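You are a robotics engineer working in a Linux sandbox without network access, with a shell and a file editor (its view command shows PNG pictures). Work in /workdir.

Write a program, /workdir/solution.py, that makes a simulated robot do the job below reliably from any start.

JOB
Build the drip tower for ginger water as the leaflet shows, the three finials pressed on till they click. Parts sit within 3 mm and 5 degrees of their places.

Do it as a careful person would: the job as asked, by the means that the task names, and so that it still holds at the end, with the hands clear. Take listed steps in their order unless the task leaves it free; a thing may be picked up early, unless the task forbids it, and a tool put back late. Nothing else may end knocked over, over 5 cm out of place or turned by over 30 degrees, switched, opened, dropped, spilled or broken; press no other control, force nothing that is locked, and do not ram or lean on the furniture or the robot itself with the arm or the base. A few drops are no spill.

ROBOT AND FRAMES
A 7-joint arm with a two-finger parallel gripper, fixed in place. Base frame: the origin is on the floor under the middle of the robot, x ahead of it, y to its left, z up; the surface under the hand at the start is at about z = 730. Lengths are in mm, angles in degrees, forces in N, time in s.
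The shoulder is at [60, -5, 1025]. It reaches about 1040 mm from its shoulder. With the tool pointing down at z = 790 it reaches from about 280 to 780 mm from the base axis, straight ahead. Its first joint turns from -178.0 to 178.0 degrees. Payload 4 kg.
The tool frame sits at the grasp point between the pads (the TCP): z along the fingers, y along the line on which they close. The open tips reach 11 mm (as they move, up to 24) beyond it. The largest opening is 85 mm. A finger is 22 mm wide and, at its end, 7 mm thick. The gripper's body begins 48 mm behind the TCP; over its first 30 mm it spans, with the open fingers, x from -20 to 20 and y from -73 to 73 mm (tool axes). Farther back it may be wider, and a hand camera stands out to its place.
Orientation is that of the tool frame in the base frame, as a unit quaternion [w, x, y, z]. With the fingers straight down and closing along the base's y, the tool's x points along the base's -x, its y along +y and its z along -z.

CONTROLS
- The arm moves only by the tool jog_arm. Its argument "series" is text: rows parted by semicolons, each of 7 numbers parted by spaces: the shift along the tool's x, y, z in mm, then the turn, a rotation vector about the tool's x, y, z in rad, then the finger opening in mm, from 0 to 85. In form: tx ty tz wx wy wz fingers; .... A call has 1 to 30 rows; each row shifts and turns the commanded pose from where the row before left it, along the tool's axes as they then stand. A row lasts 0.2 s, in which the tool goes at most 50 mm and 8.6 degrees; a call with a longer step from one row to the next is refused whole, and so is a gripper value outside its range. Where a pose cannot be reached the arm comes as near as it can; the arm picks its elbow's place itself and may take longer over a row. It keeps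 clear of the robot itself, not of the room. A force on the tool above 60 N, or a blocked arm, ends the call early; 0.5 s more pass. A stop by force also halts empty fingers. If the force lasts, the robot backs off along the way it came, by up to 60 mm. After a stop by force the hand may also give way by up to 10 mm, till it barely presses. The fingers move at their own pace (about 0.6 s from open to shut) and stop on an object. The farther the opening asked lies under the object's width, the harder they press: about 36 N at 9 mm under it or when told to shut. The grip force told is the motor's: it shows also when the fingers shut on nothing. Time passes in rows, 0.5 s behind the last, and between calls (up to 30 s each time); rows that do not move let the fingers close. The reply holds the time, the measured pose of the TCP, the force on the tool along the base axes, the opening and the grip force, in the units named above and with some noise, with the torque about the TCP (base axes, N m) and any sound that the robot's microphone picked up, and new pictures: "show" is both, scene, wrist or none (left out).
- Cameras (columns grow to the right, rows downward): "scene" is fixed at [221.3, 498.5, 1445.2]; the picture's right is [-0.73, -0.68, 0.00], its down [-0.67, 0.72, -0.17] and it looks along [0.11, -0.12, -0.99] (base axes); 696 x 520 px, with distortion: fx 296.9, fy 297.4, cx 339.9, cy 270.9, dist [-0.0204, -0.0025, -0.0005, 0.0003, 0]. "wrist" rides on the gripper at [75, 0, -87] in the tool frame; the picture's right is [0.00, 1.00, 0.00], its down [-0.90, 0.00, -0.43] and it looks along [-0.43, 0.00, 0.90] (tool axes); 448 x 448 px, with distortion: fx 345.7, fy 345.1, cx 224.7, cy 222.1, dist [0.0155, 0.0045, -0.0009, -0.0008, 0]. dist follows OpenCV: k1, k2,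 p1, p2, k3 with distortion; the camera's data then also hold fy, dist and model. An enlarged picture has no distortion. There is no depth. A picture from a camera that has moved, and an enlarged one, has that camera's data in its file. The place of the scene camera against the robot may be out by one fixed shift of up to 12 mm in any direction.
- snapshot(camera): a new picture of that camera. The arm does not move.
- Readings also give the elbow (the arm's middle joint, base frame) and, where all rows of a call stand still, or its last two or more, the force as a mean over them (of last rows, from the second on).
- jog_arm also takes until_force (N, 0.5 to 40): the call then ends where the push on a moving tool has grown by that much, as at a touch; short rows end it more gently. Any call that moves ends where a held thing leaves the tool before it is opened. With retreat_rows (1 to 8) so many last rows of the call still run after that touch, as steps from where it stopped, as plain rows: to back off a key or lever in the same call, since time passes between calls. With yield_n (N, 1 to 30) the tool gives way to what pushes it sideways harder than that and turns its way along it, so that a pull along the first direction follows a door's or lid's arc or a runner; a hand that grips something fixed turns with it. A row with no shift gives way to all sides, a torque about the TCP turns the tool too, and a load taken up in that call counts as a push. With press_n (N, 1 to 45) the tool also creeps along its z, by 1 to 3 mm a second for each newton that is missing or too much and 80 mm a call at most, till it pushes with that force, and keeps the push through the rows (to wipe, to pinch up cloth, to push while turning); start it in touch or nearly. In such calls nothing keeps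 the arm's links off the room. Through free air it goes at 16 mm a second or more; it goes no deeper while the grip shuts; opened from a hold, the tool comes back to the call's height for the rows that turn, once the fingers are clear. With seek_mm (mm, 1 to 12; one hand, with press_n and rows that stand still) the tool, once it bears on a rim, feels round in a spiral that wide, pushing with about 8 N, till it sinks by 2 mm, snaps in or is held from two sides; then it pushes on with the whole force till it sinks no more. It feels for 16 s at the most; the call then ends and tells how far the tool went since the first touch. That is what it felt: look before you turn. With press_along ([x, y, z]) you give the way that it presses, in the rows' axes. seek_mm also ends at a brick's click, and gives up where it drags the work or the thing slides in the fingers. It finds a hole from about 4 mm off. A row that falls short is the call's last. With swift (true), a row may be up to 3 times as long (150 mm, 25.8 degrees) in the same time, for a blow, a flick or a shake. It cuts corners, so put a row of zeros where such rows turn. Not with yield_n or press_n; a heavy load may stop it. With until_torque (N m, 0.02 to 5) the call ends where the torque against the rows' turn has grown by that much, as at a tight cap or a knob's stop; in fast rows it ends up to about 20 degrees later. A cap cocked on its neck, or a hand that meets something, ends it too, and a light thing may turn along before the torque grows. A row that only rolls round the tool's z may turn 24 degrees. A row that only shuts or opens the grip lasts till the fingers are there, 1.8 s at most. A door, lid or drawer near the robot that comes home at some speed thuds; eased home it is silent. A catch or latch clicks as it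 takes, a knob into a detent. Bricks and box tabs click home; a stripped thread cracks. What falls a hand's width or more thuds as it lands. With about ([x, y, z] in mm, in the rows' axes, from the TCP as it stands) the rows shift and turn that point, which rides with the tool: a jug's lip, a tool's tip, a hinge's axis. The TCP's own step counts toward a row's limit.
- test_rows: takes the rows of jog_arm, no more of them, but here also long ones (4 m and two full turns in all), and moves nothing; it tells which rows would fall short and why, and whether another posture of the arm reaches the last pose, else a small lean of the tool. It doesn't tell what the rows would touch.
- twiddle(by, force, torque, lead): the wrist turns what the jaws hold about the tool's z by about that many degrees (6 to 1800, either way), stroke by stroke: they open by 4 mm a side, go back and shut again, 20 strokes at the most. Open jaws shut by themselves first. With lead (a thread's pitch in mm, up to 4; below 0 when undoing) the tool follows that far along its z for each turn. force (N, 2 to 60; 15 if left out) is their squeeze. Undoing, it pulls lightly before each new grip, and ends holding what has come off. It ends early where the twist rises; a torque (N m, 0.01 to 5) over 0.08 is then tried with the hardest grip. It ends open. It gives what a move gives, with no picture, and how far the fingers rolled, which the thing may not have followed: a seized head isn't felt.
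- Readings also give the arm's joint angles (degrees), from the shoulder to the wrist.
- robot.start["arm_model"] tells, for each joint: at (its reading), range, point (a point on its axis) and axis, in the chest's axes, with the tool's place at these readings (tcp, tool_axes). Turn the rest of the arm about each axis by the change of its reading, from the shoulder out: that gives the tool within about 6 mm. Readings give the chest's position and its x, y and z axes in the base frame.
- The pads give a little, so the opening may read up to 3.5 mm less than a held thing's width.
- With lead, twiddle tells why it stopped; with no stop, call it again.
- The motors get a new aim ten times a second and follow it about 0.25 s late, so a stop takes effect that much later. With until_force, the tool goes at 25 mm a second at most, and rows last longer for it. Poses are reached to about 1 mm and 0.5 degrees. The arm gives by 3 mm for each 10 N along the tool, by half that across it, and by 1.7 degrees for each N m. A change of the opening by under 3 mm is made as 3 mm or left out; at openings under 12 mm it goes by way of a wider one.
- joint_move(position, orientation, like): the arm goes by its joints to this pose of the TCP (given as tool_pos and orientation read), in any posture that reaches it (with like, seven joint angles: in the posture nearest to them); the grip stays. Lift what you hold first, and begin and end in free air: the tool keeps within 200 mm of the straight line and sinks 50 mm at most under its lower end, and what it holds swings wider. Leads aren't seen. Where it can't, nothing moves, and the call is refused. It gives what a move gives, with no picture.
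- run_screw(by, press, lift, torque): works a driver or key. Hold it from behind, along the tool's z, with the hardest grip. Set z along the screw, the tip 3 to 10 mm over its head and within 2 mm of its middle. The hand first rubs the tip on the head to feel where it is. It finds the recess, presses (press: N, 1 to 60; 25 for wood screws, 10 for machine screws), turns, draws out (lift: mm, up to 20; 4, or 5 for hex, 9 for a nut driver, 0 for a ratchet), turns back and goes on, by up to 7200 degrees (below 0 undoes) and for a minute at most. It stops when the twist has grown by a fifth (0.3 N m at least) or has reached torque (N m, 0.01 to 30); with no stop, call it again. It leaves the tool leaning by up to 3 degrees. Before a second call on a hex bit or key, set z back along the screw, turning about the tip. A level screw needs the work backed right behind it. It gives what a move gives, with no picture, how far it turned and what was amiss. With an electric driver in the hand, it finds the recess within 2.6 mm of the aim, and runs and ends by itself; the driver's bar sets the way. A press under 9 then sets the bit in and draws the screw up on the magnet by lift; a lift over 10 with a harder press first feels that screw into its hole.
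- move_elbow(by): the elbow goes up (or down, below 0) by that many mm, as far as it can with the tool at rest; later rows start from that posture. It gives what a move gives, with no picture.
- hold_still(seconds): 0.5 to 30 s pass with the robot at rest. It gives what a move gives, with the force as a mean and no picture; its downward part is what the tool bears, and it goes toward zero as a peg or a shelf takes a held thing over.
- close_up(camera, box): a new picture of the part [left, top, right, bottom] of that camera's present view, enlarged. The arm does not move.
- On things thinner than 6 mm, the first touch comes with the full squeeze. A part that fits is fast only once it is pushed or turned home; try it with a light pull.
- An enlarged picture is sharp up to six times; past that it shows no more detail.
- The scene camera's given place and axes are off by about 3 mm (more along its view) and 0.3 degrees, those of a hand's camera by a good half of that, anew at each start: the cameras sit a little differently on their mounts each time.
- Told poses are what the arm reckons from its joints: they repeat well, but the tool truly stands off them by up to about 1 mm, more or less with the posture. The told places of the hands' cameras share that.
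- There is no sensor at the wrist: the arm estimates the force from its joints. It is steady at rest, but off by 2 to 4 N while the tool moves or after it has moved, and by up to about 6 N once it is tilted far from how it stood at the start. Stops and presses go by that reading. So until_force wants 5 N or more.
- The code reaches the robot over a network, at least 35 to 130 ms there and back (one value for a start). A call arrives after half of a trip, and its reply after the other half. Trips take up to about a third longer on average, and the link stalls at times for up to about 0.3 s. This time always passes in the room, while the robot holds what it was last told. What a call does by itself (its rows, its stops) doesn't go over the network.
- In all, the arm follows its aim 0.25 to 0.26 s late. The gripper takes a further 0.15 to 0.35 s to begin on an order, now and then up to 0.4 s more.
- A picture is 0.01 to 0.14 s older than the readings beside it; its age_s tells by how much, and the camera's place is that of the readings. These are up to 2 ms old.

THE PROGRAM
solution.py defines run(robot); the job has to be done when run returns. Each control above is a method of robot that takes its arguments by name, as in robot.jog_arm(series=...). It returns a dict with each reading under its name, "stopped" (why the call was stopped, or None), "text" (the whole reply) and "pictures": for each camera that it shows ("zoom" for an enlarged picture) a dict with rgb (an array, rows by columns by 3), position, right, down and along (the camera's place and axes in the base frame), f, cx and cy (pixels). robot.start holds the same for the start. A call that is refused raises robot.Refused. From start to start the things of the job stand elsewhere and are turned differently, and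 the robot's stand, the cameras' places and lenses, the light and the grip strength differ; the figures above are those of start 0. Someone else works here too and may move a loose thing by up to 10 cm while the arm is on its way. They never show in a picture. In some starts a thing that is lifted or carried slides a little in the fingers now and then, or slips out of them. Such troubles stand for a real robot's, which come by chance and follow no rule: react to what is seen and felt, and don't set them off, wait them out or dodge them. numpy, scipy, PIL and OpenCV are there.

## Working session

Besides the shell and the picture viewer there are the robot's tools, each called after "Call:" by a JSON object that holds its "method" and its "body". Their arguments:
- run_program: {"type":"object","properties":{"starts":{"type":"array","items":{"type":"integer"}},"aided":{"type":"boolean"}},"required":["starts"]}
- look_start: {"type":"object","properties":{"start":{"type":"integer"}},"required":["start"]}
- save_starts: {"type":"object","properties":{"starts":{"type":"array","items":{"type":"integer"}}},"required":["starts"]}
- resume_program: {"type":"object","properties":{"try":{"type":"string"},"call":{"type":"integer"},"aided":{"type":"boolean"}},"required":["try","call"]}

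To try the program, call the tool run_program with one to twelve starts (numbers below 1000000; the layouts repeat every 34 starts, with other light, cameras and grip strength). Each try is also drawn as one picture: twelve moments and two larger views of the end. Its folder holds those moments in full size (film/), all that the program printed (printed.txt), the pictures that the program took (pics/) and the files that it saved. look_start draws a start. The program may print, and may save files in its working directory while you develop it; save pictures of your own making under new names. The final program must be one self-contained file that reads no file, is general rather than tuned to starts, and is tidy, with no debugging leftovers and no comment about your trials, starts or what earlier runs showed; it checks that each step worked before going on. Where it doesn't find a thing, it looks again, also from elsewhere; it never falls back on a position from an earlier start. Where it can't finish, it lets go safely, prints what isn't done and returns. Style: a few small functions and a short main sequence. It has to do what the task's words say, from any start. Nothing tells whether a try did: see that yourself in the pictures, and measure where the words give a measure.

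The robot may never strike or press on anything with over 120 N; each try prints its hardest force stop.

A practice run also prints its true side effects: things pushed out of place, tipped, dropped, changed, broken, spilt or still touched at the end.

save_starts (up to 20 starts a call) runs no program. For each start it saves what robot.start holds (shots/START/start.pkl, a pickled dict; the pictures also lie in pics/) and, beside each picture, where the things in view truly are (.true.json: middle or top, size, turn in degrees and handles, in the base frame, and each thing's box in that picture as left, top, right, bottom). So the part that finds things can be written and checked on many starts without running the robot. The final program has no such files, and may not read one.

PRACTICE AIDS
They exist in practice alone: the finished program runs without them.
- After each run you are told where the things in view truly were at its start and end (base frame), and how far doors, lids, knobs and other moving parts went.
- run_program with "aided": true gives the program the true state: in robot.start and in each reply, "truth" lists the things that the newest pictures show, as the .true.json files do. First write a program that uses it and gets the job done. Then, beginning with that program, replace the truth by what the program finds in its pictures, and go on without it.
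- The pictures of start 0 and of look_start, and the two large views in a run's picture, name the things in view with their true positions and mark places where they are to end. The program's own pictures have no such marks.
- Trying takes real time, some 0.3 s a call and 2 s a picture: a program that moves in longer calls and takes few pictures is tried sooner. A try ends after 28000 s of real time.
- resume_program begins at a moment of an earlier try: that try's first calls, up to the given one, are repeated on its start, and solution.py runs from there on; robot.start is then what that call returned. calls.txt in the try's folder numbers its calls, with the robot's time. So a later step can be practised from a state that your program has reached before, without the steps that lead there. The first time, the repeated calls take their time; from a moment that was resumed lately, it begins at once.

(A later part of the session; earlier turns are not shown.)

```bash
cd /workdir && cat src/d_hand.py src/e_arm.py
```

```text
# ---------------------------------------------------------------- the shape and reach of the arm

SHOULDER = np.array([60.0, 0.0, 1025.0])
UPPER_ARM, FOREARM, HAND = 420.8, 314.4, 309.4


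def tip_reach(opening):
    """How far the finger tips stand beyond the tool's point at this opening."""
    return np.sqrt(57.0 ** 2 - (opening / 2 - 6.5) ** 2) - 33.0


def finger_blocks(opening):
    """The fingers as outlines of (y, z) in the tool's frame, each with half its width: pad, then links."""
    half, tip = opening / 2, tip_reach(opening)
    pad = [(half, tip), (half + 7, tip), (half + 7, tip - 5), (half + 13, tip - 8), (half + 13, tip - 38), (half, tip - 38)]
    links = [(half, tip - 38), (half + 28, tip - 43), (58 + 0.4 * half, -72), (42, -92), (6, -60)]
    return [(np.array(corners) * [side, 1], wide) for corners, wide in ((pad, 11), (links, 19)) for side in (1, -1)]


def prism(corners, wide, spacing):
    """Points on an outline of (y, z) that is drawn out along x to both sides."""
    sides = zip(corners, np.roll(corners, -1, 0))
    around = np.vstack([np.linspace(a, b, int(np.linalg.norm(b - a) / spacing) + 1, endpoint=False) for a, b in sides])
    return np.vstack([np.c_[np.full(len(around), x), around] for x in np.linspace(-wide, wide, int(2 * wide / spacing) + 2)])


def block(front, back, wide, low, high):
    corners = np.array([(wide, low), (wide, high), (-wide, high), (-wide, low)], float)
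    return prism(corners, abs(front - back) / 2, 12) + [(front + back) / 2, 0, 0]


HAND_BODY = np.vstack([block(30, -30, 42, -48, -100), block(97, 60, 22, -82, -116), block(-38, -58, 19, -85, -120),
                       block(78, 30, 46, -136, -170), *(circle(42, z, 15)[0] for z in range(-100, -260, -20))])


@lru_cache(maxsize=None)
def hand_points(opening):
    return np.vstack([prism(corners, wide, 6 if wide < 15 else 11) for corners, wide in finger_blocks(opening)] + [HAND_BODY])


def joints_for(tool, spare=0):
    """The joint angles that reach this pose with the elbow up, or None; spare keeps them further from their limits."""
    wrist = tool[:3, 3] - HAND * tool[:3, 2] - SHOULDER
    span = np.linalg.norm(wrist)
    if not 290 < span < 729 - 1.5 * spare:
        return None
    swing = np.arctan2(wrist[1], wrist[0])
    lift = np.arccos(wrist[2] / span) - np.arccos((UPPER_ARM ** 2 + span ** 2 - FOREARM ** 2) / (2 * UPPER_ARM * span))
    bend = np.pi - np.arccos((UPPER_ARM ** 2 + FOREARM ** 2 - span ** 2) / (2 * UPPER_ARM * FOREARM))
    rest = Rotation.from_euler("ZY", [swing, lift + bend]).as_matrix().T @ tool[:3, :3] * [-1, -1, 1]
    angles = np.degrees([swing, lift, 0, bend, -np.arctan2(rest[1, 2], rest[0, 2]), np.arccos(np.clip(rest[2, 2], -1, 1)),
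                         -np.arctan2(rest[2, 1], -rest[2, 0])])
    return angles if 12 < angles[5] < 116 - spare and abs(angles[4]) < 120 and abs(angles[6]) < 172 - 4 * spare else None


def tool_for(angles):
    """The tool's pose at these joint angles, and points along the forearm."""
    swing, lift, _, bend, turn, nod, roll = angles
    elbow = pose(SHOULDER) @ spin("ZY", swing, lift) @ pose(UPPER_ARM * UP) @ spin("y", bend)
    tool = elbow @ pose(FOREARM * UP) @ spin("ZYZ", -turn, nod, 180 - roll) @ pose(HAND * UP)
    return tool, carry(elbow, np.outer(np.linspace(0, FOREARM, 9), UP))


def gap(points, things):
    """The least distance of the points from the things and from the table, as far as it is under 40."""
    least, low, high = min(points[:, 2].min() - TABLE + 2, 40), points.min(0), points.max(0)
    for thing in things:
        middle, reach = thing.middle, thing.shape.reach + 45
        if (middle > low - reach).all() and (middle < high + reach).all():
            near = points[(abs(points - middle) < reach).all(1)]
            least = min(least, thing.distance(near).min(initial=least))
    return least


def clearance(tools, points, things):
    """The least room for the forearm and for points that ride with the tool, over these poses; below 0 out of reach."""
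    postures = [joints_for(tool) for tool in tools]
    if any(angles is None for angles in postures):
        return -50
    forearm = np.vstack([tool_for(angles)[1] for angles in postures[::2]])
    room = min((thing.distance(forearm).min() - 65 for thing in things if thing.middle[2] > 850), default=40)
    return min(room, gap(np.vstack([carry(tool, points) for tool in tools]), things))


# ---------------------------------------------------------------- planning grips and ways

class Hold:
    """A way to hold a part: the tool's pose in the part's frame, the width between the pads, and how awkward it is."""

    def __init__(self, shape, tips, heading, lean, width, cost):
        aside = 0 if shape is DECK else -np.clip(lean / 4, -6, 6)  # leaning pads hold with their lower corners
        self.tool = pose(tips + 5 * UP) @ spin("ZY", heading, 180 - lean) @ pose([aside, 0, 5 - tip_reach(width)])
        self.shape, self.width, self.cost = shape, round(width), cost + (lean / 22) ** 2
        self.opening = self.width + (8 if shape is FILTER else 12)


def holds_for(shape):
    """A deck is pinched between its large hole and an edge, a turned part across its axis."""
    holds = []
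    if shape is DECK:
        for heading, side, cost in ((0, 74, 0), (90, 66, 0.3), (270, 66, 0.3), (180, 44, 0.8)):
            for lean in range(-24, 25, 6):
                chord, low = np.sqrt(18 ** 2 - (11 / np.cos(np.radians(lean))) ** 2), 1.5 + 10 * np.sin(np.radians(abs(lean)))
                tips = AXIS + carry(spin("z", heading), [0, (side + chord) / 2, low])
                holds += [Hold(shape, tips, heading + flip, lean, side - chord, cost + (lean / 15) ** 2) for flip in (0, 180)]
    else:
        for rank, height in enumerate(shape.grips):
            width = max(shape.width_at(level) for level in np.arange(height, min(height + 15, shape.height)))
            holds += [Hold(shape, height * UP, 0, lean, width, 0.4 * rank + 0.2 * (lean > 0)) for lean in range(-64, 65, 8)]
    return sorted(holds, key=lambda hold: hold.cost)


def column(tool, height):
    return [shifted(tool, rise * UP) for rise in np.linspace(0, 1, 7) ** 1.5 * height]


def best_tool(hold, part, things, rise, avoid=(), spare=3):
    """The best tool pose for this hold on a part, with room to come and go from straight above, after its cost."""
    options = []
    for turn in (0,) if part.shape is DECK else range(0, 360, 15):
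        tool = part.pose @ spin("z", turn) @ hold.tool
        angles, above = joints_for(tool, spare), joints_for(shifted(tool, rise * UP), spare)
        if angles is not None and above is not None and angles[1] > -10 and abs(tool[2, 1]) < 0.25:
            cost = ((180 - slant(tool)) / 30) ** 2 + (angles[6] / 130) ** 2 + max(0, 35 - angles[3]) / 10 + 3 * abs(tool[2, 1])
            options.append((cost + sum(4 * max(0, tool[:3, 1] @ other[:3, 1]) ** 4 for other in avoid), tool))
    best = np.inf, None
    for cost, tool in sorted(options, key=lambda option: option[0]):
        if cost < best[0]:
            room = min(clearance(column(tool, rise), hand_points(hold.opening), things + [part]),
                       clearance([tool], hand_points(hold.width), things))
            if room > spare - 1.5 and cost + max(0, 5 - room) < best[0]:
                best = cost + max(0, 5 - room), tool
    return best


def raised(tool, height):
    """Poses from this one straight up to a height, drawn in towards the shoulder where they would be out of reach."""
    way = [tool]
    while way[-1][2, 3] < height:
        inward = unit((SHOULDER - way[-1][:3, 3]) * [1, 1, 0])
        steps = (shifted(way[-1], 20 * UP + pull * inward) for pull in range(0, 60, 5))
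        way.append(next((step for step in steps if joints_for(step, 2) is not None), None))
        if way[-1] is None:
            return way[:-1]
    return way


def way_between(start, goal, points, things):
    """The lowest clear way: up, across by the joints, and down."""
    ways = []
    for height in range(880, 1240, 40):
        up, down = raised(start, height), raised(goal, height)[::-1]
        ends = [joints_for(up[-1]), joints_for(down[0])]
        if ends[0] is not None and ends[1] is not None:
            count = int(max(abs(ends[1] - ends[0]).max() / 6, np.linalg.norm(up[-1][:3, 3] - down[0][:3, 3]) / 25)) + 2
            across = [tool_for(angles)[0] for angles in np.linspace(*ends, count)]
            lowest = min(carry(tool, points)[:, 2].min() for tool in across) - TABLE - 125
            ways.append((min(lowest, clearance(across, points, things) - 30, clearance(up + down, points, things) - 1), up, across, down))
            if ways[-1][0] >= 0:
                break
    room, *way = max(ways, key=lambda entry: entry[0], default=(-50,))
    if room < -20:
        raise Trouble("there is no clear way for the hand")
    return way


# ---------------------------------------------------------------- moving the arm

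class Arm:
    """The robot, with the pose it was last sent to (aim) and the pose it reads (at)."""

    def __init__(self, robot):
        self.robot, self.opening, self.snaps = robot, 85, 0
        self.note(robot.start)
        self.aim = self.at

    def note(self, reply):
        self.reply = reply
        self.snaps += any(sound in str(reply.get("heard")) for sound in ("snap", "click"))
        log("  HEARD", reply["heard"], reply["time"]) if reply.get("heard") else 0  # DEV
        self.at = pose(reply["tool_pos"], Rotation.from_quat(np.roll(reply["orientation"], -1)).as_matrix())

    def send(self, rows, **options):
        series = ";".join(" ".join(f"{value:.5f}" for value in (*row, self.opening)) for row in rows)
        self.note(self.robot.jog_arm(series=series, **options))

    def jog(self, way, step=35, **options):
        """Moves through the poses in straight lines; returns whether it came to the end."""
        rows = []
        for goal in way:
            change = inverse(self.aim) @ goal
            turn = Rotation.from_matrix(change[:3, :3]).as_rotvec()
            count = int(max(np.linalg.norm(change[:3, 3]) / step, np.linalg.norm(turn) / 0.13)) + 1
            rows += [np.r_[Rotation.from_rotvec(-turn * row / count).apply(change[:3, 3]), turn] / count for row in range(count)]
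            self.aim = goal
        for first in range(0, len(rows), 30):
            self.send(rows[first:first + 30], **options)
            if self.reply["stopped"]:
                break
        arrived = not self.reply["stopped"] and np.linalg.norm(self.at[:3, 3] - self.aim[:3, 3]) < 6
        if not arrived:
            self.aim = self.at
        return arrived

    def settle(self, tool):
        """Takes up the elbow-up posture at a pose in free air; returns whether it could."""
        try:
            self.note(self.robot.joint_move(position=tool[:3, 3].tolist(), like=joints_for(tool).tolist(),
                                            orientation=np.roll(Rotation.from_matrix(tool[:3, :3]).as_quat(), 1).tolist()))
        except self.robot.Refused:
            return False
        self.aim = self.at if self.reply["stopped"] else tool
        return not self.reply["stopped"]

    def fingers(self, opening):
        """Sets the opening and returns the width that the fingers come to."""
        self.opening = opening
        self.send(np.zeros((1, 6)))
        return self.reply["width"]
```

```bash
cd /workdir && cat src/f_bench.py src/h_dev.py
```

```text
# ---------------------------------------------------------------- keeping track of the table

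ROUND_SHAPES = [shape for shape in STOCK if isinstance(shape, Round)]
SIDE_VIEWS = ((15, -70), (15, 70), (35, 0))  # lean and roll of the tool
POSSIBLE, LIKELY, CLEAR, SURE = 0.2, 0.3, 0.42, 0.5  # likenesses


def facing(point, lean, roll, distance):
    """The tool pointing at a point from a distance, leaning away from the shoulder and rolled about its own axis."""
    return pose(point) @ spin("ZYZ", bearing(point - SHOULDER) + 180, 180 + lean, roll) @ pose(-distance * UP)


class Held(Thing):
    """A part between the pads, with its pose in the tool's frame; seen is that pose as the camera measures it."""

    def __init__(self, part, tool, hold, width):
        super().__init__(part.shape, inverse(tool) @ part.pose)
        self.pose[1, 3] = inverse(hold.tool)[1, 3] if slant(part.pose) < 15 and part.shape is not DECK else self.pose[1, 3]
        self.origin, self.hold, self.width, self.seen = part, hold, width, self.pose

    def as_held(self):
        hold = copy(self.hold)
        hold.tool = inverse(self.pose)
        return hold


class Bench:
    """The arm with its camera, and the things known to be on the table."""

    def __init__(self, robot):
        self.robot, self.arm = robot, Arm(robot)
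        self.tint = self.correction = self.table = None
        self.offsets = []  # of the camera's told place from where the tool's readings put it
        self.loose, self.tower, self.spots = [], [], {}  # the leaflet comes first in loose, the base in tower
        self.held, self.in_doubt = None, True
        self.drift = np.zeros(3)  # of the last seat from where the base puts it
        first = self.view(self.noted(robot.start["pictures"]["wrist"]))
        self.lens, self.mount, self.frame = first.lens, inverse(self.arm.at) @ first.told, np.array(first.free.shape[::-1])

    @property
    def things(self):
        return self.tower + self.loose

    def others(self, part):
        return [thing for thing in self.things if thing is not part]

    def noted(self, picture):
        self.offsets.append(picture["position"] - carry(self.arm.at, CAMERA))
        return picture, self.arm.at, self.arm.reply["width"]

    def shot(self, point=None, span=None):
        """A picture from the hand, enlarged round a point if one is given, with the tool's pose and opening."""
        if point is None:
            return self.noted(self.robot.snapshot(camera="wrist")["pictures"]["wrist"])
        seen = self.lens @ carry(inverse(self.arm.at @ self.mount), point)
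        half = int(np.clip(span * self.lens[0, 0] / seen[2], self.frame.min() / 10, self.frame.min() / 2 - 1))
        middle = np.clip(seen[:2] / seen[2], half, self.frame - half - 1).astype(int)
        return self.noted(self.robot.close_up(camera="wrist", box=np.r_[middle - half, middle + half].tolist())["pictures"]["zoom"])

    def view(self, shot):
        return View(*shot, self.tint, np.median(self.offsets, axis=0), self.correction)

    def look(self, point=None, span=None):
        return self.view(self.shot(point, span))

    def riding(self):
        """Points all over the hand and what it holds, in the tool's frame."""
        points = hand_points(round(self.arm.reply["width"]))
        return points if self.held is None else np.vstack([points, carry(self.held.pose, self.held.shape.hull())])

    def move(self, way, **options):
        arrived = self.arm.jog(way, **options)
        log("  move", arrived, self.arm.at[:3, 3], self.arm.reply["stopped"], self.arm.reply["contact_force"], self.arm.reply["width"], self.arm.reply["time"]) if not arrived and "until_force" not in options else 0  # DEV
        if self.held is not None and (self.arm.reply["width"] < self.held.width - 5 or "left the tool" in str(self.arm.reply["stopped"])):
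            name, self.held = self.held.shape.name, None
            raise Lost(f"the {name} slipped out of the fingers")
        return arrived

    def travel(self, goal):
        up, across, down = way_between(self.arm.aim, goal, self.riding(), self.things)
        arrived = self.move(up[1:] + across[1:])
        if not (self.arm.settle(down[0]) or arrived) or not self.move(down[1:]):
            raise Trouble("the arm was held up on its way")

    def can_stand(self, tool):
        return clearance([tool], self.riding(), self.things) > 25

    def inspect(self, point, span, angles):
        """Enlarged pictures of a point from several (lean, roll) of the tool."""
        views = []
        for lean, roll in angles:
            tools = (facing(point, lean + more, roll, distance) for more in (0, 10, 20, 30) for distance in (190, 260, 330))
            tool = next((tool for tool in tools if tool[2, 3] > TABLE + 200 and self.can_stand(tool)), None)
            if tool is not None:
                self.travel(tool)
                views.append(self.look(point, span))
        return views

    def overview(self, offset):
        """Pictures of the whole table from two arcs above it."""
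        shots = []
        self.arm.fingers(85)
        for radius, bearings in ((400, np.linspace(80, -58, 7)), (660, np.linspace(-62, 78, 9))):
            for angle in bearings + offset:
                spot = SHOULDER * [1, 1, 0] + carry(spin("z", angle), [radius, 0, 0])
                tools = (facing(spot + height * UP, 20, 0, 0) for height in (1070, 1130, 1190))
                tool = next(filter(self.can_stand, tools), None)
                if tool is not None:
                    self.travel(tool) if self.things or not self.arm.settle(tool) else None
                    shots.append(self.shot())
        return shots

    def calibrate(self, base):
        """Finds how the camera really sits on the hand, from how the base seems to shift as the hand turns round it."""
        views = self.inspect(base.middle, 105, ((5, -120), (5, 0), (5, 120), (20, 60), (20, -60)))
        seen = []
        for view in views:
            fit = base.moved(slide([view], [base], 10)[0])
            move, support = refine([view], [fit], [5, 5, 5, 1, 1, 2])
            seen += [(view.told, carry(inverse(view.told) @ move @ fit.pose, BASE.hull()))] * int(support > 0.35)
        if len(seen) < 4:
            raise Lost("the base is not where it was")

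        def parts(guess):
            return twist(guess[:6] * [2, 2, 2, 0.003, 0.003, 0.003]), base.pose @ pose([*guess[6:8], 0]) @ spin("z", guess[8])

        def misfit(guess):
            correction, place = parts(guess)
            errors = [carry(told @ correction, points) - carry(place, BASE.hull()) for told, points in seen]
            return np.r_[np.ravel(errors) / (0.3 * np.sqrt(len(errors[0]))), guess[:6]]

        fit = least_squares(misfit, np.zeros(9))
        log("calibrate", fit.x * [2, 2, 2, .3, .3, .3, 1, 1, 1], "cost %.1f" % fit.cost, len(seen))  # DEV
        self.correction, base.pose = parts(fit.x)

    def has_room(self, thing, among):
        return beyond_table(self.table, thing.middle) < 10 and not any(overlap(thing, other) for other in among)

    def find(self, views, chart, shapes, least):
        """Adds the missing things of these shapes that plainly stand on the table; returns the doubtful ones."""
        fits = []
        for shape in (shape for shape in shapes if missing(shape, self.things)):
            guesses = (entry for entry in standing_guesses(chart, shape, self.things) if self.has_room(entry[0][0], self.things))
            count = 12 if shape in (PALE_POST, DARK_POST) else STOCK[shape] + 3
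            fits += [best_fit(views, *entry, self.things) for entry in islice(guesses, count)]
        log("found", *("%s %.2f %s|" % (t.shape.name, s, t.pose[:3, 3].round()) for s, t in fits if t in likeliest(fits, self.things, least)))  # DEV
        self.loose += likeliest(fits, self.things, least)
        return [thing for score, thing in sorted(fits, key=lambda fit: -fit[0]) if score > POSSIBLE]

    def identify(self, guess):
        """Looks closely at a doubtful thing, and adds it if it proves to be a missing one, upright or on its side."""
        if not missing(guess.shape, self.things) or not self.has_room(guess, self.things):
            return
        views = self.inspect(guess.middle, guess.shape.reach + 30, SIDE_VIEWS)
        shapes = [shape for shape in ROUND_SHAPES if missing(shape, self.things)]
        fits = [best_fit(views, [standing_at(shape, guess.middle, self.things)], 15, self.things) for shape in shapes]
        if not likeliest(fits, self.things, SURE):
            at = pose(guess.middle) @ spin("z", bearing(guess.pose[:, 2]))
            fits += [best_fit(views, lying_guesses(shape, at), 20, self.things) for shape in shapes]
        log("  identify", guess.shape.name, guess.middle, *("%s %.2f %s t%.0f|" % (t.shape.name, s, t.middle.round(), slant(t.pose)) for s, t in fits)); [dev_look(self, v, "identify", guess) for v in views[:3]]  # DEV
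        self.loose += likeliest(fits, self.things, CLEAR)[:1]

    def find_fallen(self, views, shape):
        """Looks into the patches of the shape's colour that no known thing accounts for."""
        chart = Chart([view.without(self.things, self.table) for view in views], (600, 150), 700)
        for at in islice(chart.patches(shape), 3):
            self.identify(lying_guesses(shape, at)[0])

    def still_there(self, views, thing, least):
        views = best_views(views, thing.middle)
        return bool(views) and likeness(views, thing, self.things) > least

    def locate_tower(self, views, chart):
        """Finds the base, and with it whatever stands on it already."""
        guesses = (entry for entry in standing_guesses(chart, BASE, []) if self.has_room(entry[0][0], self.loose[:1]))
        fits = [best_fit(views, *entry, self.loose) for entry in islice(guesses, 4)]
        score, base = max(fits, key=lambda fit: fit[0], default=(0, None))
        log("base %.2f" % score)  # DEV
        if score < LIKELY:
            raise Lost("the base is not to be seen")
        self.tower = [thing.moved(base.pose @ inverse(self.tower[0].pose)) for thing in self.tower] or [base]

    def survey(self, offset):
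        """Looks over the whole table, forgets what is no longer where it was, and finds what is missing."""
        shots = self.overview(offset)
        self.tint = table_tint([shot[0] for shot in shots])
        views = [self.view(shot) for shot in shots]
        coarse = Chart(views, (600, 150), 800, 4.0)
        if self.table is None:
            self.table, self.loose = coarse.table_edges(), [coarse.leaflet()]
        if self.correction is None or not self.still_there(views, self.tower[0], POSSIBLE):
            self.locate_tower(views, coarse)
        if self.correction is None:
            self.calibrate(self.tower[0])
            for view in views:
                view.camera = view.told @ self.correction
        self.loose[1:] = [thing for thing in self.loose[1:] if self.still_there(views, thing, SURE)]
        self.spots = {shape: coarse.clear_spots(shape.radius + 15) for shape in MOVABLE}
        self.find(views, coarse, [DECK, RACK], LIKELY)
        for thing in self.find(views, Chart(views, (600, 150), 700), ROUND_SHAPES, SURE):
            self.identify(thing)
        for shape in ROUND_SHAPES:
            if missing(shape, self.things):
                self.find_fallen(views, shape)
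        self.in_doubt = False
import pickle, sys  # DEV
run0, LOOKS, DUMPS = run, [], []  # DEV
def dev_dump():  # DEV
    tb, out = sys.exc_info()[2], []  # DEV
    while tb:  # DEV
        out.append((tb.tb_frame.f_code.co_name, {k: flat(v) for k, v in tb.tb_frame.f_locals.items() if flat(v) is not None})); tb = tb.tb_next  # DEV
    pickle.dump(out, open("crash%d.pkl" % len(DUMPS), "wb")); DUMPS.append(1)  # DEV
def run(robot):  # DEV
    try: run0(robot)  # DEV
    except Exception: dev_dump(); raise  # DEV
    finally: pickle.dump(LOOKS, open("looks.pkl", "wb"))  # DEV
def flat(v):  # DEV
    if isinstance(v, Thing): return ("T", v.shape.name, v.pose.copy())  # DEV
    if isinstance(v, Bench): return dict(tower=flat(v.tower), loose=flat(v.loose), aim=v.arm.aim, held=flat(v.held))  # DEV
    if isinstance(v, (list, tuple)): return [flat(x) for x in v]  # DEV
    return v if isinstance(v, (np.ndarray, int, float, str)) else None  # DEV
def dev_look(bench, view, tag, extra=None):  # DEV
    LOOKS.append(dict(tag=tag, lens=view.lens, told=view.told, correction=bench.correction, offset=np.median(bench.offsets, axis=0), at=bench.arm.at, width=bench.arm.reply["width"], tint=bench.tint, extra=flat(extra), time=bench.arm.reply["time"], **flat(bench)))  # DEV
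```

```bash
cd /workdir && cat src/g_build.py
```

```text
# ---------------------------------------------------------------- picking up

PICK_RISE, PLACE_RISE, HOVER = 100, 70, 25


def at_release(seat):
    return Thing(seat.shape, shifted(seat.pose, DROPS.get(seat.shape, 0) * UP))


def plan_transfer(bench, parts, seat, avoid=()):
    """The easiest way to bring one of the parts to the seat: the part, the hold and the tool's pose for picking it up."""
    best = np.inf, None
    for hold in holds_for(seat.shape):
        place_cost = best_tool(hold, at_release(seat), bench.things, PLACE_RISE)[0] if hold.cost < best[0] else np.inf
        for part in parts:
            if hold.cost + place_cost < best[0]:
                cost, tool = best_tool(hold, part, bench.others(part), PICK_RISE, avoid)
                best = min(best, (hold.cost + place_cost + cost, (part, hold, tool)), key=lambda entry: entry[0])
    log("plan cost %.1f" % best[0], best[1] and ("slant %.0f w %d" % (180 - slant(best[1][2]), best[1][1].width), best[1][1].tool[:3, 3], best[1][0].middle))  # DEV
    return best[1]


def sight(bench, part):
    """Looks at a part at rest and corrects its pose; returns the move that this took."""
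    views, others = [bench.look(part.middle, part.shape.reach + 15)], bench.others(part)
    shift = slide(views, [part], 8, others)[0]
    move, support = refine(views, [part.moved(shift)], freedom_of(part), others)
    log("  sight %.2f" % support, carry(move @ shift, part.middle) - part.middle, "t%.1f" % slant(move @ part.pose)); dev_look(bench, views[0], "sight", part.moved(move @ shift))  # DEV
    if support < LIKELY:
        bench.loose.remove(part)
        raise Lost(f"the {part.shape.name} is not where it was")
    part.pose = move @ shift @ part.pose
    return move @ shift


def fit_in_hand(view, tool, guess):
    """The pose in the tool's frame at which the held part shows, and how well. Only a deck can shift across the pads."""
    freedom = [3, 3, 3, 3, 4, 4] if guess.shape is DECK else [3, 0.3, 3, 0.3, 4, 0.3]
    turned = [guess.moved(tool @ spin("y", pitch)) for pitch in range(-40, 41, 5)]
    shift, _, slid = max(((*slide([view], [part], 25, axes=tool[:3, [0, 2]].T), part) for part in turned), key=lambda entry: entry[1])
    starts = [(guess.moved(tool), 2, 0.05), (slid.moved(shift), 2, 0)]
    starts += [(guess.moved(tool @ spin("z", yaw)), 6, 0) for yaw in (-9, 0, 9) if guess.shape is DECK]
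    fits = []
    for part, reach, bonus in starts:
        for reach in (reach, 2):
            move, support = refine([view], [part], freedom, axes=tool[:3, :3], reach=reach)
            part = part.moved(move)
        fits.append((support + bonus, inverse(tool) @ part.pose, support))
    return max(fits, key=lambda fit: fit[0])[1:]


def check_hold(bench):
    """Follows any slide of the part between the pads since it was last seen there."""
    held = bench.held
    view, before = bench.look(carry(bench.arm.at, held.middle), held.shape.reach + 15), Thing(held.shape, held.seen)
    unmoved = refine([view], [before.moved(bench.arm.at)], [0.2] * 3 + [0.05] * 3, reach=1)[1]
    seen, support = fit_in_hand(view, bench.arm.at, before)
    change = seen @ inverse(held.seen)
    log("  hold %.2f %.2f" % (unmoved, support), carry(change, held.middle) - held.middle, np.degrees(Rotation.from_matrix(change[:3, :3]).as_rotvec()), "foot", carry(change, held.pose[:3, 3]) - held.pose[:3, 3], "w", bench.arm.reply["width"]); dev_look(bench, view, "hold", Thing(held.shape, seen))  # DEV
    if support < LIKELY:
        raise Trouble(f"the {held.shape.name} cannot be made out between the fingers")
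    if held.shape is DECK:
        held.pose = held.seen = seen
    elif support > unmoved + 0.06:
        log("  SLID")  # DEV
        held.pose, held.seen = change @ held.pose, seen


def pick_up(bench, part, hold, tool):
    arm, part.pose = bench.arm, tool @ inverse(hold.tool)
    arm.fingers(hold.opening)
    bench.travel(shifted(tool, PICK_RISE * UP))
    above = carry(part.pose, part.shape.hull())[:, 2].max() + 10 - carry(tool, hand_points(hold.opening))[:, 2].min()
    for rise in (above, 0):
        tool = sight(bench, part) @ tool
        if not bench.move([shifted(tool, (arm.aim[2, 3] - tool[2, 3]) * UP), shifted(tool, rise * UP)], step=5, until_force=9):
            raise Lost(f"the fingers met something by the {part.shape.name}")
    if np.linalg.norm(carry(sight(bench, part), tool[:3, 3]) - tool[:3, 3]) > 4:
        raise Trouble(f"the {part.shape.name} shifted between the fingers")
    width = arm.fingers(0)
    log("  width", width, hold.width, arm.at[:3, 3] - tool[:3, 3])  # DEV
    if abs(width - hold.width) > 4:
        arm.fingers(hold.opening)
        raise Lost(f"the fingers did not close on the {part.shape.name}")
    bench.loose.remove(part)
    bench.held = Held(part, arm.at, hold, width)
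    view = bench.look(part.middle, part.shape.reach + 15)
    bench.held.seen, support = fit_in_hand(view, arm.at, bench.held)
    d = bench.held.seen @ inverse(bench.held.pose); log("  base %.2f" % support, carry(d, bench.held.middle) - bench.held.middle, np.degrees(Rotation.from_matrix(d[:3, :3]).as_rotvec())); dev_look(bench, view, "base", Thing(part.shape, bench.held.seen))  # DEV
    bench.move([shifted(arm.aim, 20 * UP)], step=7)
    bench.move([shifted(tool, PICK_RISE * UP)], step=20)
    check_hold(bench)


# ---------------------------------------------------------------- setting down

PROBES = [(0, 0, 0)] + [carry(spin("z", angle + side), [radius, 0, 0])
                        for radius, angles in ((1.8, (0, 60, 120)), (3.6, (0, 30, 150, 60, 120, 90)))
                        for angle in angles for side in (0, 180)]


def check_seat(bench, seat, depth):
    """Measures where the seat is by the parts that make it up, and moves it and the tower to match."""
    mates = [thing for thing in bench.tower if thing.distance(carry(seat.pose, seat.shape.hull())).min() < 25]
    views, others = [bench.look(seat.pose[:3, 3] + depth * UP, 55)], bench.things + [bench.held.moved(bench.arm.at)]
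    move, support = refine(views, mates, [1.5, 1.5, 0.01, 0.01, 0.01, 0.01], others)
    log("  seat %.2f" % support, move[:3, 3], "drift", bench.drift + move[:3, 3], [t.shape.name for t in mates]); dev_look(bench, views[0], "seat", [t.moved(move) for t in mates])  # DEV
    if support < POSSIBLE:
        raise Lost("the tower is not where it was")
    bench.drift = (bench.drift + carry(move, seat.middle) - seat.middle) * (bench.tower[0] not in mates)
    for thing in bench.tower + [seat]:
        thing.pose = move @ thing.pose


def centred(bench, seat):
    """The seat, moved within its play towards where the base puts it, so that the stack does not creep sideways."""
    play = 0 if seat.shape in (PALE_POST, DARK_POST, DECK, FINIAL) else 0.9
    return Thing(seat.shape, shifted(seat.pose, -unit(bench.drift) * min(np.linalg.norm(bench.drift), play)))


def lower(bench, goal, depth, drop=0):
    """Lowers the tool gently till it bears on something, or down to the drop; returns how far short of the goal it is held."""
    arm, foot = bench.arm, np.zeros(3) if bench.held is None else bench.held.pose[:3, 3]
    for height, step in ((depth + 4, 5), (depth - 5, 1), (3, 2.5), (-10, 1)):
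        height, start = max(height, drop or height), arm.aim[2, 3] - goal[2, 3]
        if start > height + 0.1 and not bench.move([shifted(goal, height * UP)], step=step, until_force=8):
            log("  in", arm.at[:3, 3] - goal[:3, 3], arm.reply["contact_force"])  # DEV
            return arm.at[2, 3] - goal[2, 3]
        if height > depth:
            log("  lag", carry(arm.at, foot) - carry(arm.aim, foot))  # DEV
            goal = shifted(goal, (carry(arm.aim, foot) - carry(arm.at, foot)) * [1, 1, 0])
            bench.move([shifted(goal, (height - 1) * UP)], until_force=8)
    if not drop:
        raise Lost("nothing was felt where the seat should be")
    return 0


def insert(bench, seat, depth, drop=0):
    """Brings the held part into its seat, trying again round about where it comes to rest on the rim."""
    for probe in PROBES:
        goal = seat.pose @ inverse(bench.held.pose)
        goal = shifted(goal, carry(spin("z", bearing(goal[:, 0])), probe))
        bench.move([shifted(goal, (depth + HOVER) * UP)], step=10)
        if lower(bench, goal, depth, drop) < min(0.6 * depth, 7):
            return
        bench.move([shifted(bench.arm.aim, HOVER * UP)], step=10)
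        check_hold(bench)
    raise Trouble(f"the {seat.shape.name} does not go into its seat")


def press_home(bench, finial):
    """Presses a finial down with the shut finger tips, harder and harder till it snaps on; returns whether it did."""
    arm, snaps = bench.arm, bench.arm.snaps
    arm.fingers(0)
    centre = finial.pose[:3, 3] + (FINIAL.height - FINIAL.radius) * UP
    goal = pose(centre, arm.aim[:3, :3]) @ pose(-(FINIAL.radius + tip_reach(0)) * UP)
    bench.move([shifted(goal, HOVER * UP)], step=10)
    lower(bench, goal, 3)
    start = arm.aim
    for push in range(3, 50, 3):
        if arm.snaps > snaps or arm.reply["contact_force"][2] > 50 or np.linalg.norm(arm.at[:3, 3] - start[:3, 3]) > 6:
            break
        arm.send([np.r_[-1.5 * start[2, :3], 0, 0, 0]] * 2)
        arm.aim = shifted(start, -push * UP)
    log("  pressed", arm.at[:3, 3] - goal[:3, 3], arm.at[2, 3] - arm.aim[2, 3], arm.reply["contact_force"], arm.snaps > snaps)  # DEV
    bench.move([start, shifted(start, PLACE_RISE * UP)], step=10)
    return arm.snaps > snaps


def let_go(bench):
    opening, bench.held = bench.held.hold.opening, None
    bench.arm.fingers(opening)
    bench.move([shifted(bench.arm.aim, PLACE_RISE * UP)], step=10)


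def shows_seated(bench, views, part):
    move, support = refine(views, [part], [1.5, 1.5, 1.5, 1.5, 1.5, 1], bench.things)
    log("  placed %.2f" % support, carry(move, part.middle) - part.middle, "t%.1f" % slant(move)); [dev_look(bench, view, "placed", part.moved(move)) for view in views]  # DEV
    return support > LIKELY


def confirm(bench, part):
    """Counts a part to the tower once a picture shows it in its seat, from here or else from the sides."""
    span = part.shape.reach + 25
    bench.tower.append(part)
    if not shows_seated(bench, [bench.look(part.middle, span)], part):
        if not any(shows_seated(bench, [view], part) for view in bench.inspect(part.middle, span, SIDE_VIEWS)):
            bench.tower.pop()
            raise Lost(f"the {part.shape.name} does not show in its seat")


def bring_over(bench, seat, depth):
    """Carries the held part to just over its seat, turned as suits the hand."""
    held = bench.held
    tool = best_tool(held.as_held(), at_release(seat), bench.things, PLACE_RISE, spare=0.5)[1]
    if tool is None:
        raise Trouble(f"the {seat.shape.name} cannot be set down as it is held")
    seat.pose = shifted(tool @ held.pose, -DROPS.get(seat.shape, 0) * UP)
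    bench.travel(shifted(tool, PLACE_RISE * UP))
    check_hold(bench)
    bench.move([shifted(seat.pose @ inverse(held.pose), (depth + HOVER) * UP)], step=10)


def put_back(bench):
    """Returns the held part to where it was taken from."""
    origin = bench.held.origin
    bench.travel(shifted(origin.pose @ inverse(bench.held.pose), PLACE_RISE * UP))
    insert(bench, origin, 30)
    let_go(bench)
    bench.loose.append(origin)


def make_room(bench, parts):
    """Moves a part that cannot reach its seat in one go, or else a part that hems it in, to a clear spot."""
    def distance(thing):
        return min(np.linalg.norm(thing.middle - part.middle) for part in parts)

    for part in sorted((thing for thing in bench.loose if thing.shape in MOVABLE and distance(thing) < 200), key=distance):
        for spot in bench.spots[part.shape]:
            stop = Thing(part.shape, pose(spot, bench.tower[0].pose[:3, :3]))
            room = gap(carry(stop.pose, stop.shape.hull()) + 10 * UP, bench.things) > 11
            plan = room and distance(stop) > 150 and plan_transfer(bench, [part], stop)
            if plan:
                pick_up(bench, *plan)
                bring_over(bench, stop, 10)
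                insert(bench, stop, 10)
                let_go(bench)
                bench.loose.append(stop)
                return
    raise Lost(f"no grip on the {parts[0].shape.name} leaves the hand room")


# ---------------------------------------------------------------- the job

ATTEMPTS = 8


def fetch(bench, seat, tried):
    """Picks up a part for the seat, with a grip unlike those tried before."""
    for _ in range(3):
        parts = [thing for thing in bench.loose if thing.shape is seat.shape]
        if not parts:
            raise Lost(f"no {seat.shape.name} is to be seen")
        plan = plan_transfer(bench, parts, seat, tried)
        if plan:
            tried.append(plan[2])
            return pick_up(bench, *plan)
        make_room(bench, parts)
    raise Lost(f"the {seat.shape.name} is still hemmed in")


def install(bench, shape, place, depth, tried):
    """Carries out one of the leaflet's steps; returns what is left undone of it."""
    seat = Thing(shape, bench.tower[0].pose @ pose(place))
    fetch(bench, seat, tried)
    snaps = bench.arm.snaps
    bring_over(bench, seat, depth)
    if shape is not DECK:
        check_seat(bench, seat, depth)
    insert(bench, centred(bench, seat), depth, DROPS.get(shape, 0))
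    let_go(bench)
    clicked = shape is not FINIAL or bench.arm.snaps > snaps or any(press_home(bench, seat) for _ in range(3))
    confirm(bench, seat)
    return [] if clicked else ["a finial did not click"]


def back_off(bench):
    bench.arm.jog(raised(bench.arm.aim, bench.arm.aim[2, 3] + PLACE_RISE)[1:], step=10)


def persist(bench, step):
    """Tries a step afresh after each trouble; returns what it left undone, or None if it never got through."""
    tried = []
    for attempt in range(ATTEMPTS):
        try:
            if bench.held is not None:
                put_back(bench)
            if bench.in_doubt:
                bench.survey(offset=(0, 5, -5, 10)[attempt % 4])
            return install(bench, *step, tried)
        except (Trouble, bench.robot.Refused) as trouble:
            print(f"Trouble: {trouble}.")
            log("TROUBLE", trouble, bench.arm.reply["time"], bench.arm.at[:3, 3]); dev_dump()  # DEV
            bench.in_doubt |= isinstance(trouble, Lost)
            back_off(bench)
    return None


def empty_hand(bench):
    """Puts a held part back or, failing that, lowers it onto whatever is under it."""
    try:
        put_back(bench)
    except Trouble:
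        bench.arm.jog([shifted(bench.arm.aim, (TABLE - bench.arm.aim[2, 3]) * UP)], step=5, until_force=8)
        bench.arm.fingers(min(85, bench.arm.reply["width"] + 12))


def run(robot):
    bench, undone = Bench(robot), []
    bench.arm.jog(raised(bench.arm.aim, 1060))
    for number, step in enumerate(STEPS):
        log("==", step[0].name, bench.arm.reply["time"])  # DEV
        left = persist(bench, step)
        if left is None:
            undone += [f"{shape.name} not in place" for shape, _, _ in STEPS[number:]]
            break
        undone += left
    if bench.held is not None:
        empty_hand(bench)
    back_off(bench)
    print("Not done: " + ", ".join(undone) if undone else "The drip tower is built.")
```

```bash
cd /workdir; ls runs | tail -8; ls runs/025; cat dev/t14.py dev/crash.py dev/lg.sh dev/st.sh dev/t11.py
```

```text
024_start8
024_start9
025_start1
025_start17
025_start18
025_start26
025_start8
025_start9
from crash import *
s,k=int(sys.argv[1]),int(sys.argv[2])
C=crash(rundir(s),k); f=C['plan_transfer']; B=f['bench']; seat=f['seat']; things=B['tower']+B['loose']
print([ (t.shape.name,t.middle.round().tolist()) for t in things if t.shape in(seat.shape,LEAFLET)],seat.middle)
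def why(hold,part,th,rise):
    best=(-99,None)
    for turn in (0,) if part.shape is DECK else range(0,360,15):
        T=part.pose@spin('z',turn)@hold.tool
        if joints_for(T,3) is None or joints_for(shifted(T,rise*UP),3) is None: continue
        P=np.vstack([carry(t,hand_points(hold.opening)) for t in column(T,rise)]); Q=carry(T,hand_points(hold.width))
        d=[(t.distance(P).min(),t.shape.name) for t in th+[part]]+[(t.distance(Q).min(),'w:'+t.shape.name) for t in th]+[(P[:,2].min()-728,'table')]
        m=min(d); best=max(best,(round(float(m[0]),1),m[1]))
    return best
for part in [t for t in B['loose'] if t.shape is seat.shape]:
  for hold in holds_for(seat.shape):
    a=why(hold,part,[t for t in things if t is not part],100)
    if a[1] and hold.tool[0,2]>=0: print('lean %.0f'%(180-slant(hold.tool)),'z %.0f'%carry(hold.tool,[0,0,tip_reach(hold.width)])[2],'pick',a,'place',why(hold,at_release(seat),things,70))
from data import *
np.set_printoptions(precision=1,suppress=True,linewidth=170)
SH={s.name:s for s in [*STOCK,LEAFLET]}
def un(v):
    if isinstance(v,tuple) and v and isinstance(v[0],str) and v[0]=='T': return Thing(SH[v[1]],v[2])
    if isinstance(v,list): return [un(x) for x in v]
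    if isinstance(v,dict): return {k:un(x) for k,x in v.items()}
    return v
def crash(d,k=0): return {n:un(l) for n,l in pickle.load(open(d+f'/crash{k}.pkl','rb'))}

from util import load
import json
def rundir(s,k=-1): return sorted(glob.glob(f'/workdir/runs/*_start{s}'))[k]
def looks(d):
    L=un(pickle.load(open(d+'/looks.pkl','rb')))
    J=[(f,json.load(open(f))) for f in sorted(glob.glob(d+'/pics/*.json')) if 'true' not in f and 'scene' not in f]
    k=0
    for l in L:
        p=l['told'][:3,3]+l['offset']
        e=[np.linalg.norm(np.array(j['position'])-p)+abs(j['cx']-l['lens'][0,2])+abs(j['cy']-l['lens'][1,2])+abs(j['f']-l['lens'][0,0])+1e-4*i+(i<k)*0.3 for i,(f,j) in enumerate(J)]
        k=int(np.argmin(e)); l['file']=J[k][0]; k+=1
    return L
def view_of(l,corr=None): return View(load(l['file']),l['at'],l['width'],l['tint'],l['offset'],l['correction'] if corr is None else corr)
def surveys(d):
    """groups of wrist views of a run"""
    try: l=un(pickle.load(open(d+'/looks.pkl','rb')))[-1]
    except Exception: l=None
    fs=sorted(glob.glob(d+'/pics/*_wrist.png'),key=lambda f:int(f.split('/')[-1].split('_')[0]))[1:]
    ns=[int(f.split('/')[-1].split('_')[0]) for f in fs]
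    groups=[[]]
    for i,f in enumerate(fs):
        if i and ns[i]-ns[i-1]>7: groups.append([])
        groups[-1].append(f)
    if l: mount=inverse(l['at'])@l['told']; off,corr=l['offset'],l['correction']
    else: mount=pose(CAMERA,np.c_[[0,1,0],[-.9,0,-.43],[-.43,0,.9]]); off,corr=np.zeros(3),None
    def mk(g):
        P=[load(f) for f in g]; tint=table_tint(P); V=[]
        for p in P:
            told=pose(p['position']-off,Rotation.from_matrix(np.c_[p['right'],p['down'],p['along']]).as_matrix())
            V.append(View(p,told@np.linalg.inv(mount),85,tint,off,corr))
        return V
    return [lambda g=g:mk(g) for g in groups]
#!/bin/bash
# lg.sh START [from] [to] : compact log
d=$(ls -d /workdir/runs/*_start$1 | tail -1)
sed -n "/${2:-.}/,/${3:-NEVER}/p" $d/log.txt | grep -v '^found$' | sed 's/np.float64//g; s/array//g; s/  */ /g; s/-0\. /0 /g' | cut -c1-${W:-170}
#!/bin/bash
# one line per step: base, seat, drift, lag, in, placed
d=$(ls -d /workdir/runs/*_start$1 | tail -1)
grep calibrate $d/log.txt | head -1
python3 - $d/log.txt "${2:-.}" <<'P'
import re,sys
for blk in open(sys.argv[1]).read().split('== ')[1:]:
    name=blk.split('\n')[0]
    if not re.search(sys.argv[2],name): continue
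    def last(p):
        m=re.findall(p,blk); return ' '.join('%.1f'%float(x) for x in m[-1].split()) if m else '-'
    print('%-7s'%name[:7],'sl',last(r"slant (\d+)"),'| base',last(r' base \S+ \[(.*?)\]'),'| drift',last(r'drift \[(.*?)\]')[:-4],'| lag',last(r'lag \[(.*?)\]'),'| in',last(r' in \[(.*?)\]'),'| pl',last(r'placed \S+ \[(.*?)\]'),'SLID'*blk.count('SLID'))
P
from crash import *
# t11.py START tag name [t0 t1]: overlays
L=looks(rundir(sys.argv[1])); t0,t1=float(sys.argv[2]),float(sys.argv[3]); ims=[]
from PIL import ImageDraw
S=int(sys.argv[4]) if len(sys.argv)>4 else 400
for l in L:
    if t0<=l['time']<=t1:
        v=view_of(l); v.rgb=255*(v.rgb/255)**0.7; v.free0=v.free
        ex=l['extra'] if isinstance(l['extra'],list) else [l['extra']]
        if l['tag'] in('base','hold'): ex=[e.moved(l['at']) for e in ex]
        im=Image.fromarray(v.rgb.clip(0,255).astype('u1')).resize((S,S),Image.LANCZOS); D=ImageDraw.Draw(im); k=S/v.rgb.shape[1]
        for x,y in (v.project(outline(v,ex)[0])+.5)*k-.5: D.rectangle([x,y,x+1,y+1],fill=(0,255,0))
        D.text((3,3),'%s %.0f'%(l['tag'],l['time']),fill='red'); ims.append(im)
hcat(ims,'../v/a.png',1640)ls: cannot access 'runs/025': No such file or directory
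```

View /workdir/start0/pics/000_scene.png

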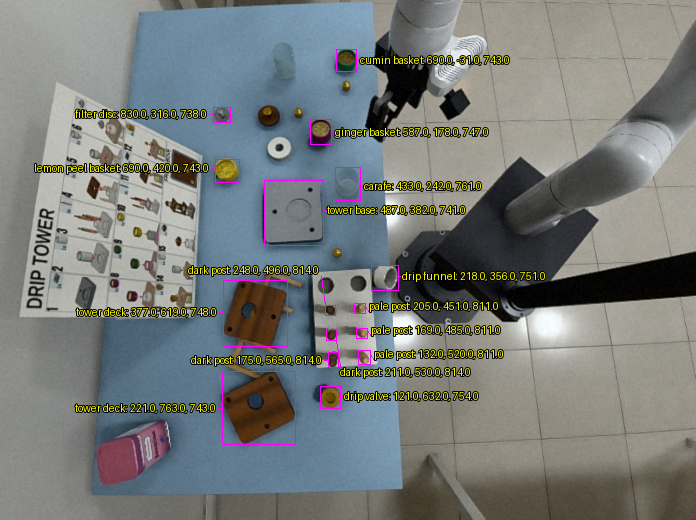

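```bash
cd /workdir/dev && ./lg.sh 18 '== finial' '== valve' | grep -v '^found\|identify' | head -90
```

```text
== finial 820.5
plan cost 0.4 ('slant 0 w 22', ([0 , 0. , 30.8]), ([733. , -46.1, 741. ]))
 sight 0.63 [-0.8 -1.1 0. ] t0.0
 sight 0.56 [-0.2 -0.1 0. ] t0.0
 sight 0.64 [ 0.9 -0.2 0. ] t0.0
 width 20.7 22 [ 0.1 -0.1 1.6]
 base 0.83 [ 1.6 0 -2.6] [0. 0.3 0. ]
 hold 0.84 0.93 [ 0.8 -0.2 -1. ] [ 0. -1.5 0 ] foot [ 0.5 -0.2 -1. ] w 20.7
 SLID
 hold 0.83 0.85 [ 0.5 0.2 -0.8] [0 -1.6 0 ] foot [ 0.2 0.2 -0.8] w 20.7
 seat 0.57 [-0.9 0.2 0 ] drift [-0.7 0.8 0 ] ['dark post', 'deck']
 lag [0 0.2 -0.3]
 in [0.4 0.5 2.7] [-2.5, -1.8, 2.0]
 lag [-0.3 0 -0.3]
 in [ 0.9 -0.2 1.6] [-0.3, -2.9, 2.9]
 HEARD snap 876.1
 pressed [ 1.1 -0.1 -0.1] 13.299999999999955 [-2.6, -2.6, 18.1] True
 placed 0.74 [0.1 0.1 1.8] t1.2
== finial 878.7
plan cost 3.8 ('slant 24 w 22', ([ 2.2, 0. , 31.7]), ([523.3, 70.9, 741. ]))
 sight 0.75 [-0.7 0.3 0. ] t0.0
 sight 0.72 [0. 0.1 0. ] t0.0
 sight 0.64 [-0.1 0.1 0. ] t0.0
 width 20.7 22 [ 0.3 -0.2 0.4]
 base 0.90 [ 1.8 0.1 -1.8] [ 0. -9.7 0. ]
 hold 0.89 0.90 [ 0.1 -0.1 -0.3] [0. 0.3 0. ] foot [ 0.2 -0.1 -0.2] w 20.7
 hold 0.80 0.90 [-5.6 0 7.9] [ 0. 29.3 0. ] foot [-0.1 0 8.8] w 20.7
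 SLID
 move False [ 769.5 167.6 1075.8] None [-0.7, -2.4, -0.3] 20.7 907.4
 seat 0.65 [-0.1 -0.5 0. ] drift [-0.8 0.3 0. ] ['dark post', 'deck']
 move False [ 768.4 167.2 1074.4] None [-1.1, -1.0, 1.2] 20.7 908.5
 in [-13.5 -2.8 53.3] [-1.5, -0.9, -0.1]
 move False [ 765.8 167.1 1080.2] None [-2.2, 0.3, 0.3] 20.7 910.4
 hold 0.85 0.88 [ 0.5 0 -0.3] [ 0. -1.5 0. ] foot [ 0.2 0 -0.2] w 20.7
 move False [ 765.5 166.2 1080.2] None [-1.8, 0.9, 0.4] 20.7 911.4
 in [-18. -3.6 58. ] [-0.3, -1.0, 0.4]
 move False [ 763.3 165.4 1085.8] None [-0.8, 1.2, -0.8] 20.7 913.3
 hold 0.74 0.80 [0 -0.4 -0.1] [ 0. -1.5 0. ] foot [-0.3 -0.4 -0.1] w 20.7
 SLID
 move False [ 762.5 166.2 1084.8] None [-0.7, -0.1, -1.0] 20.7 914.4
 in [-16.3 -3.7 61.8] [0.8, -1.5, 0.5]
 move False [ 760.3 165.3 1090.5] None [0.0, 0.8, -3.2] 20.7 916.4
 hold 0.75 0.65 [-3.3 0.3 3.3] [0 -5.6 0 ] foot [-4.4 0.3 3.3] w 20.7
 move False [ 759.8 165. 1089.2] None [-0.7, -0.7, -1.1] 20.7 917.5
 in [-21.6 -6.2 65.8] [-2.2, -0.1, 0.4]
 move False [ 757.4 164.5 1093.3] None [0.6, -1.1, 0.9] 20.7 919.7
 hold 0.81 0.80 [ 0.4 0.1 -0.4] [0 -0.8 0 ] foot [ 0.2 0.1 -0.4] w 20.7
 move False [ 757.6 164.7 1092.5] None [-0.4, -1.4, 1.1] 20.7 920.7
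 in [-23.6 -3.2 69.5] [-0.2, -1.0, -0.2]
 move False [ 754.9 163.6 1097.3] None [0.6, 0.1, -0.7] 20.7 922.6
 hold 0.81 0.85 [ 0.4 0.3 -0.4] [0 -0.4 0 ] foot [ 0.3 0.3 -0.4] w 20.7
 move False [ 754.7 163.6 1095.9] None [-0.4, 0.5, -0.7] 20.7 923.6
 in [-25. -6.9 72.8] [-0.7, 0.6, -1.1]
 move False [ 752.2 163. 1100.8] None [-0.9, -0.2, -1.3] 20.7 925.5
 hold 0.82 0.86 [ 0.7 0.1 -0.4] [0 -0.9 0 ] foot [ 0.5 0.1 -0.4] w 20.7
 move False [ 752.6 163.1 1100. ] None [-1.3, -0.1, -1.3] 20.7 926.5
 in [-30.1 -5. 70.8] [-1.3, -0.1, -1.4]
 move False [ 749.7 162.4 1096.2] None [-0.4, 0.6, -2.1] 20.7 929.0
 hold 0.90 0.92 [ 0.5 0. -0.6] [0 -1. 0.] foot [ 0.3 0. -0.6] w 20.7
 move False [ 749.7 162.2 1093.9] None [-0.7, -0.3, -1.2] 20.7 930.0
 in [-33.6 -7.2 73.1] [-0.9, 0.3, -0.9]
 move False [ 749. 162.5 1097. ] None [-0.2, -0.6, -1.1] 20.7 931.7
 hold 0.90 0.93 [ 0.4 0.2 -0.3] [0 -1.1 0 ] foot [ 0.2 0.2 -0.3] w 20.7
 move False [ 748.4 161.7 1095.8] None [-1.4, 0.9, -0.4] 20.7 933.0
 in [-28.6 -6. 70.1] [-2.8, 0.1, -0.4]
 move False [ 746.6 161.9 1095.2] None [-0.1, -0.8, 0.1] 20.7 935.0
 hold 0.89 0.92 [ 0.4 0.1 -0.7] [0 -0.7 0 ] foot [ 0.2 0.1 -0.7] w 20.7
 move False [ 746.7 162.1 1093.6] None [-0.3, -1.2, -0.3] 20.7 936.0
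 in [-36.1 -9.8 70.7] [0.3, 0.2, 0.3]
 move False [ 745.6 161.3 1096.2] None [-1.3, 0.7, -1.7] 20.7 937.7
 hold 0.88 0.91 [ 0.3 0.1 -0.7] [0 -0.8 0 ] foot [ 0.1 0.1 -0.7] w 20.7
 move False [ 746.1 161.2 1094.7] None [-1.8, 1.4, -1.3] 20.7 938.7
 in [-32.2 -5.4 71.4] [-0.8, 0.9, -0.5]
 move False [ 743.9 160.8 1097.8] None [-0.3, 0.7, -0.4] 20.7 940.6
 hold 0.84 0.94 [ 0.7 0.2 -0.3] [0 -0.8 0 ] foot [ 0.5 0.2 -0.3] w 20.7
 SLID
 move False [ 744.2 160.6 1095.8] None [-1.1, 0.8, -0.7] 20.7 941.6
 in [-32. -8.9 61.1] [-0.3, 1.8, 0.3]
 move False [ 741.7 161.1 1089.5] None [-0.7, 0.2, -0.6] 20.7 944.8
 hold 0.85 0.89 [ 0. -0.1 -0.7] [ 0. -0.4 0. ] foot [0 -0.1 -0.7] w 20.7
 move False [ 742.5 160.5 1087.7] None [-0.8, -0.4, -1.0] 20.7 945.8
 in [-40.3 -7.4 65.1] [0.2, -0.1, -1.1]
 move False [ 740.2 159.9 1093.2] None [-1.5, 1.0, -2.1] 20.7 947.8
 hold 0.87 0.94 [ 0.1 0.1 -0.6] [0 -0.6 0 ] foot [0 0.1 -0.6] w 20.7
 SLID
 move False [ 740.4 160.2 1091.7] None [-1.5, 0.1, -2.2] 20.7 948.8
 in [-38.2 -11.9 56.9] [-0.8, 0.9, -0.2]
 move False [ 739.4 160.3 1084.5] None [-0.3, 0.1, -1.7] 20.7 952.1
 hold 0.88 0.94 [ 0.4 -0.2 0.2] [ 0. -0.3 0. ] foot [ 0.3 -0.2 0.2] w 20.7
 SLID
```

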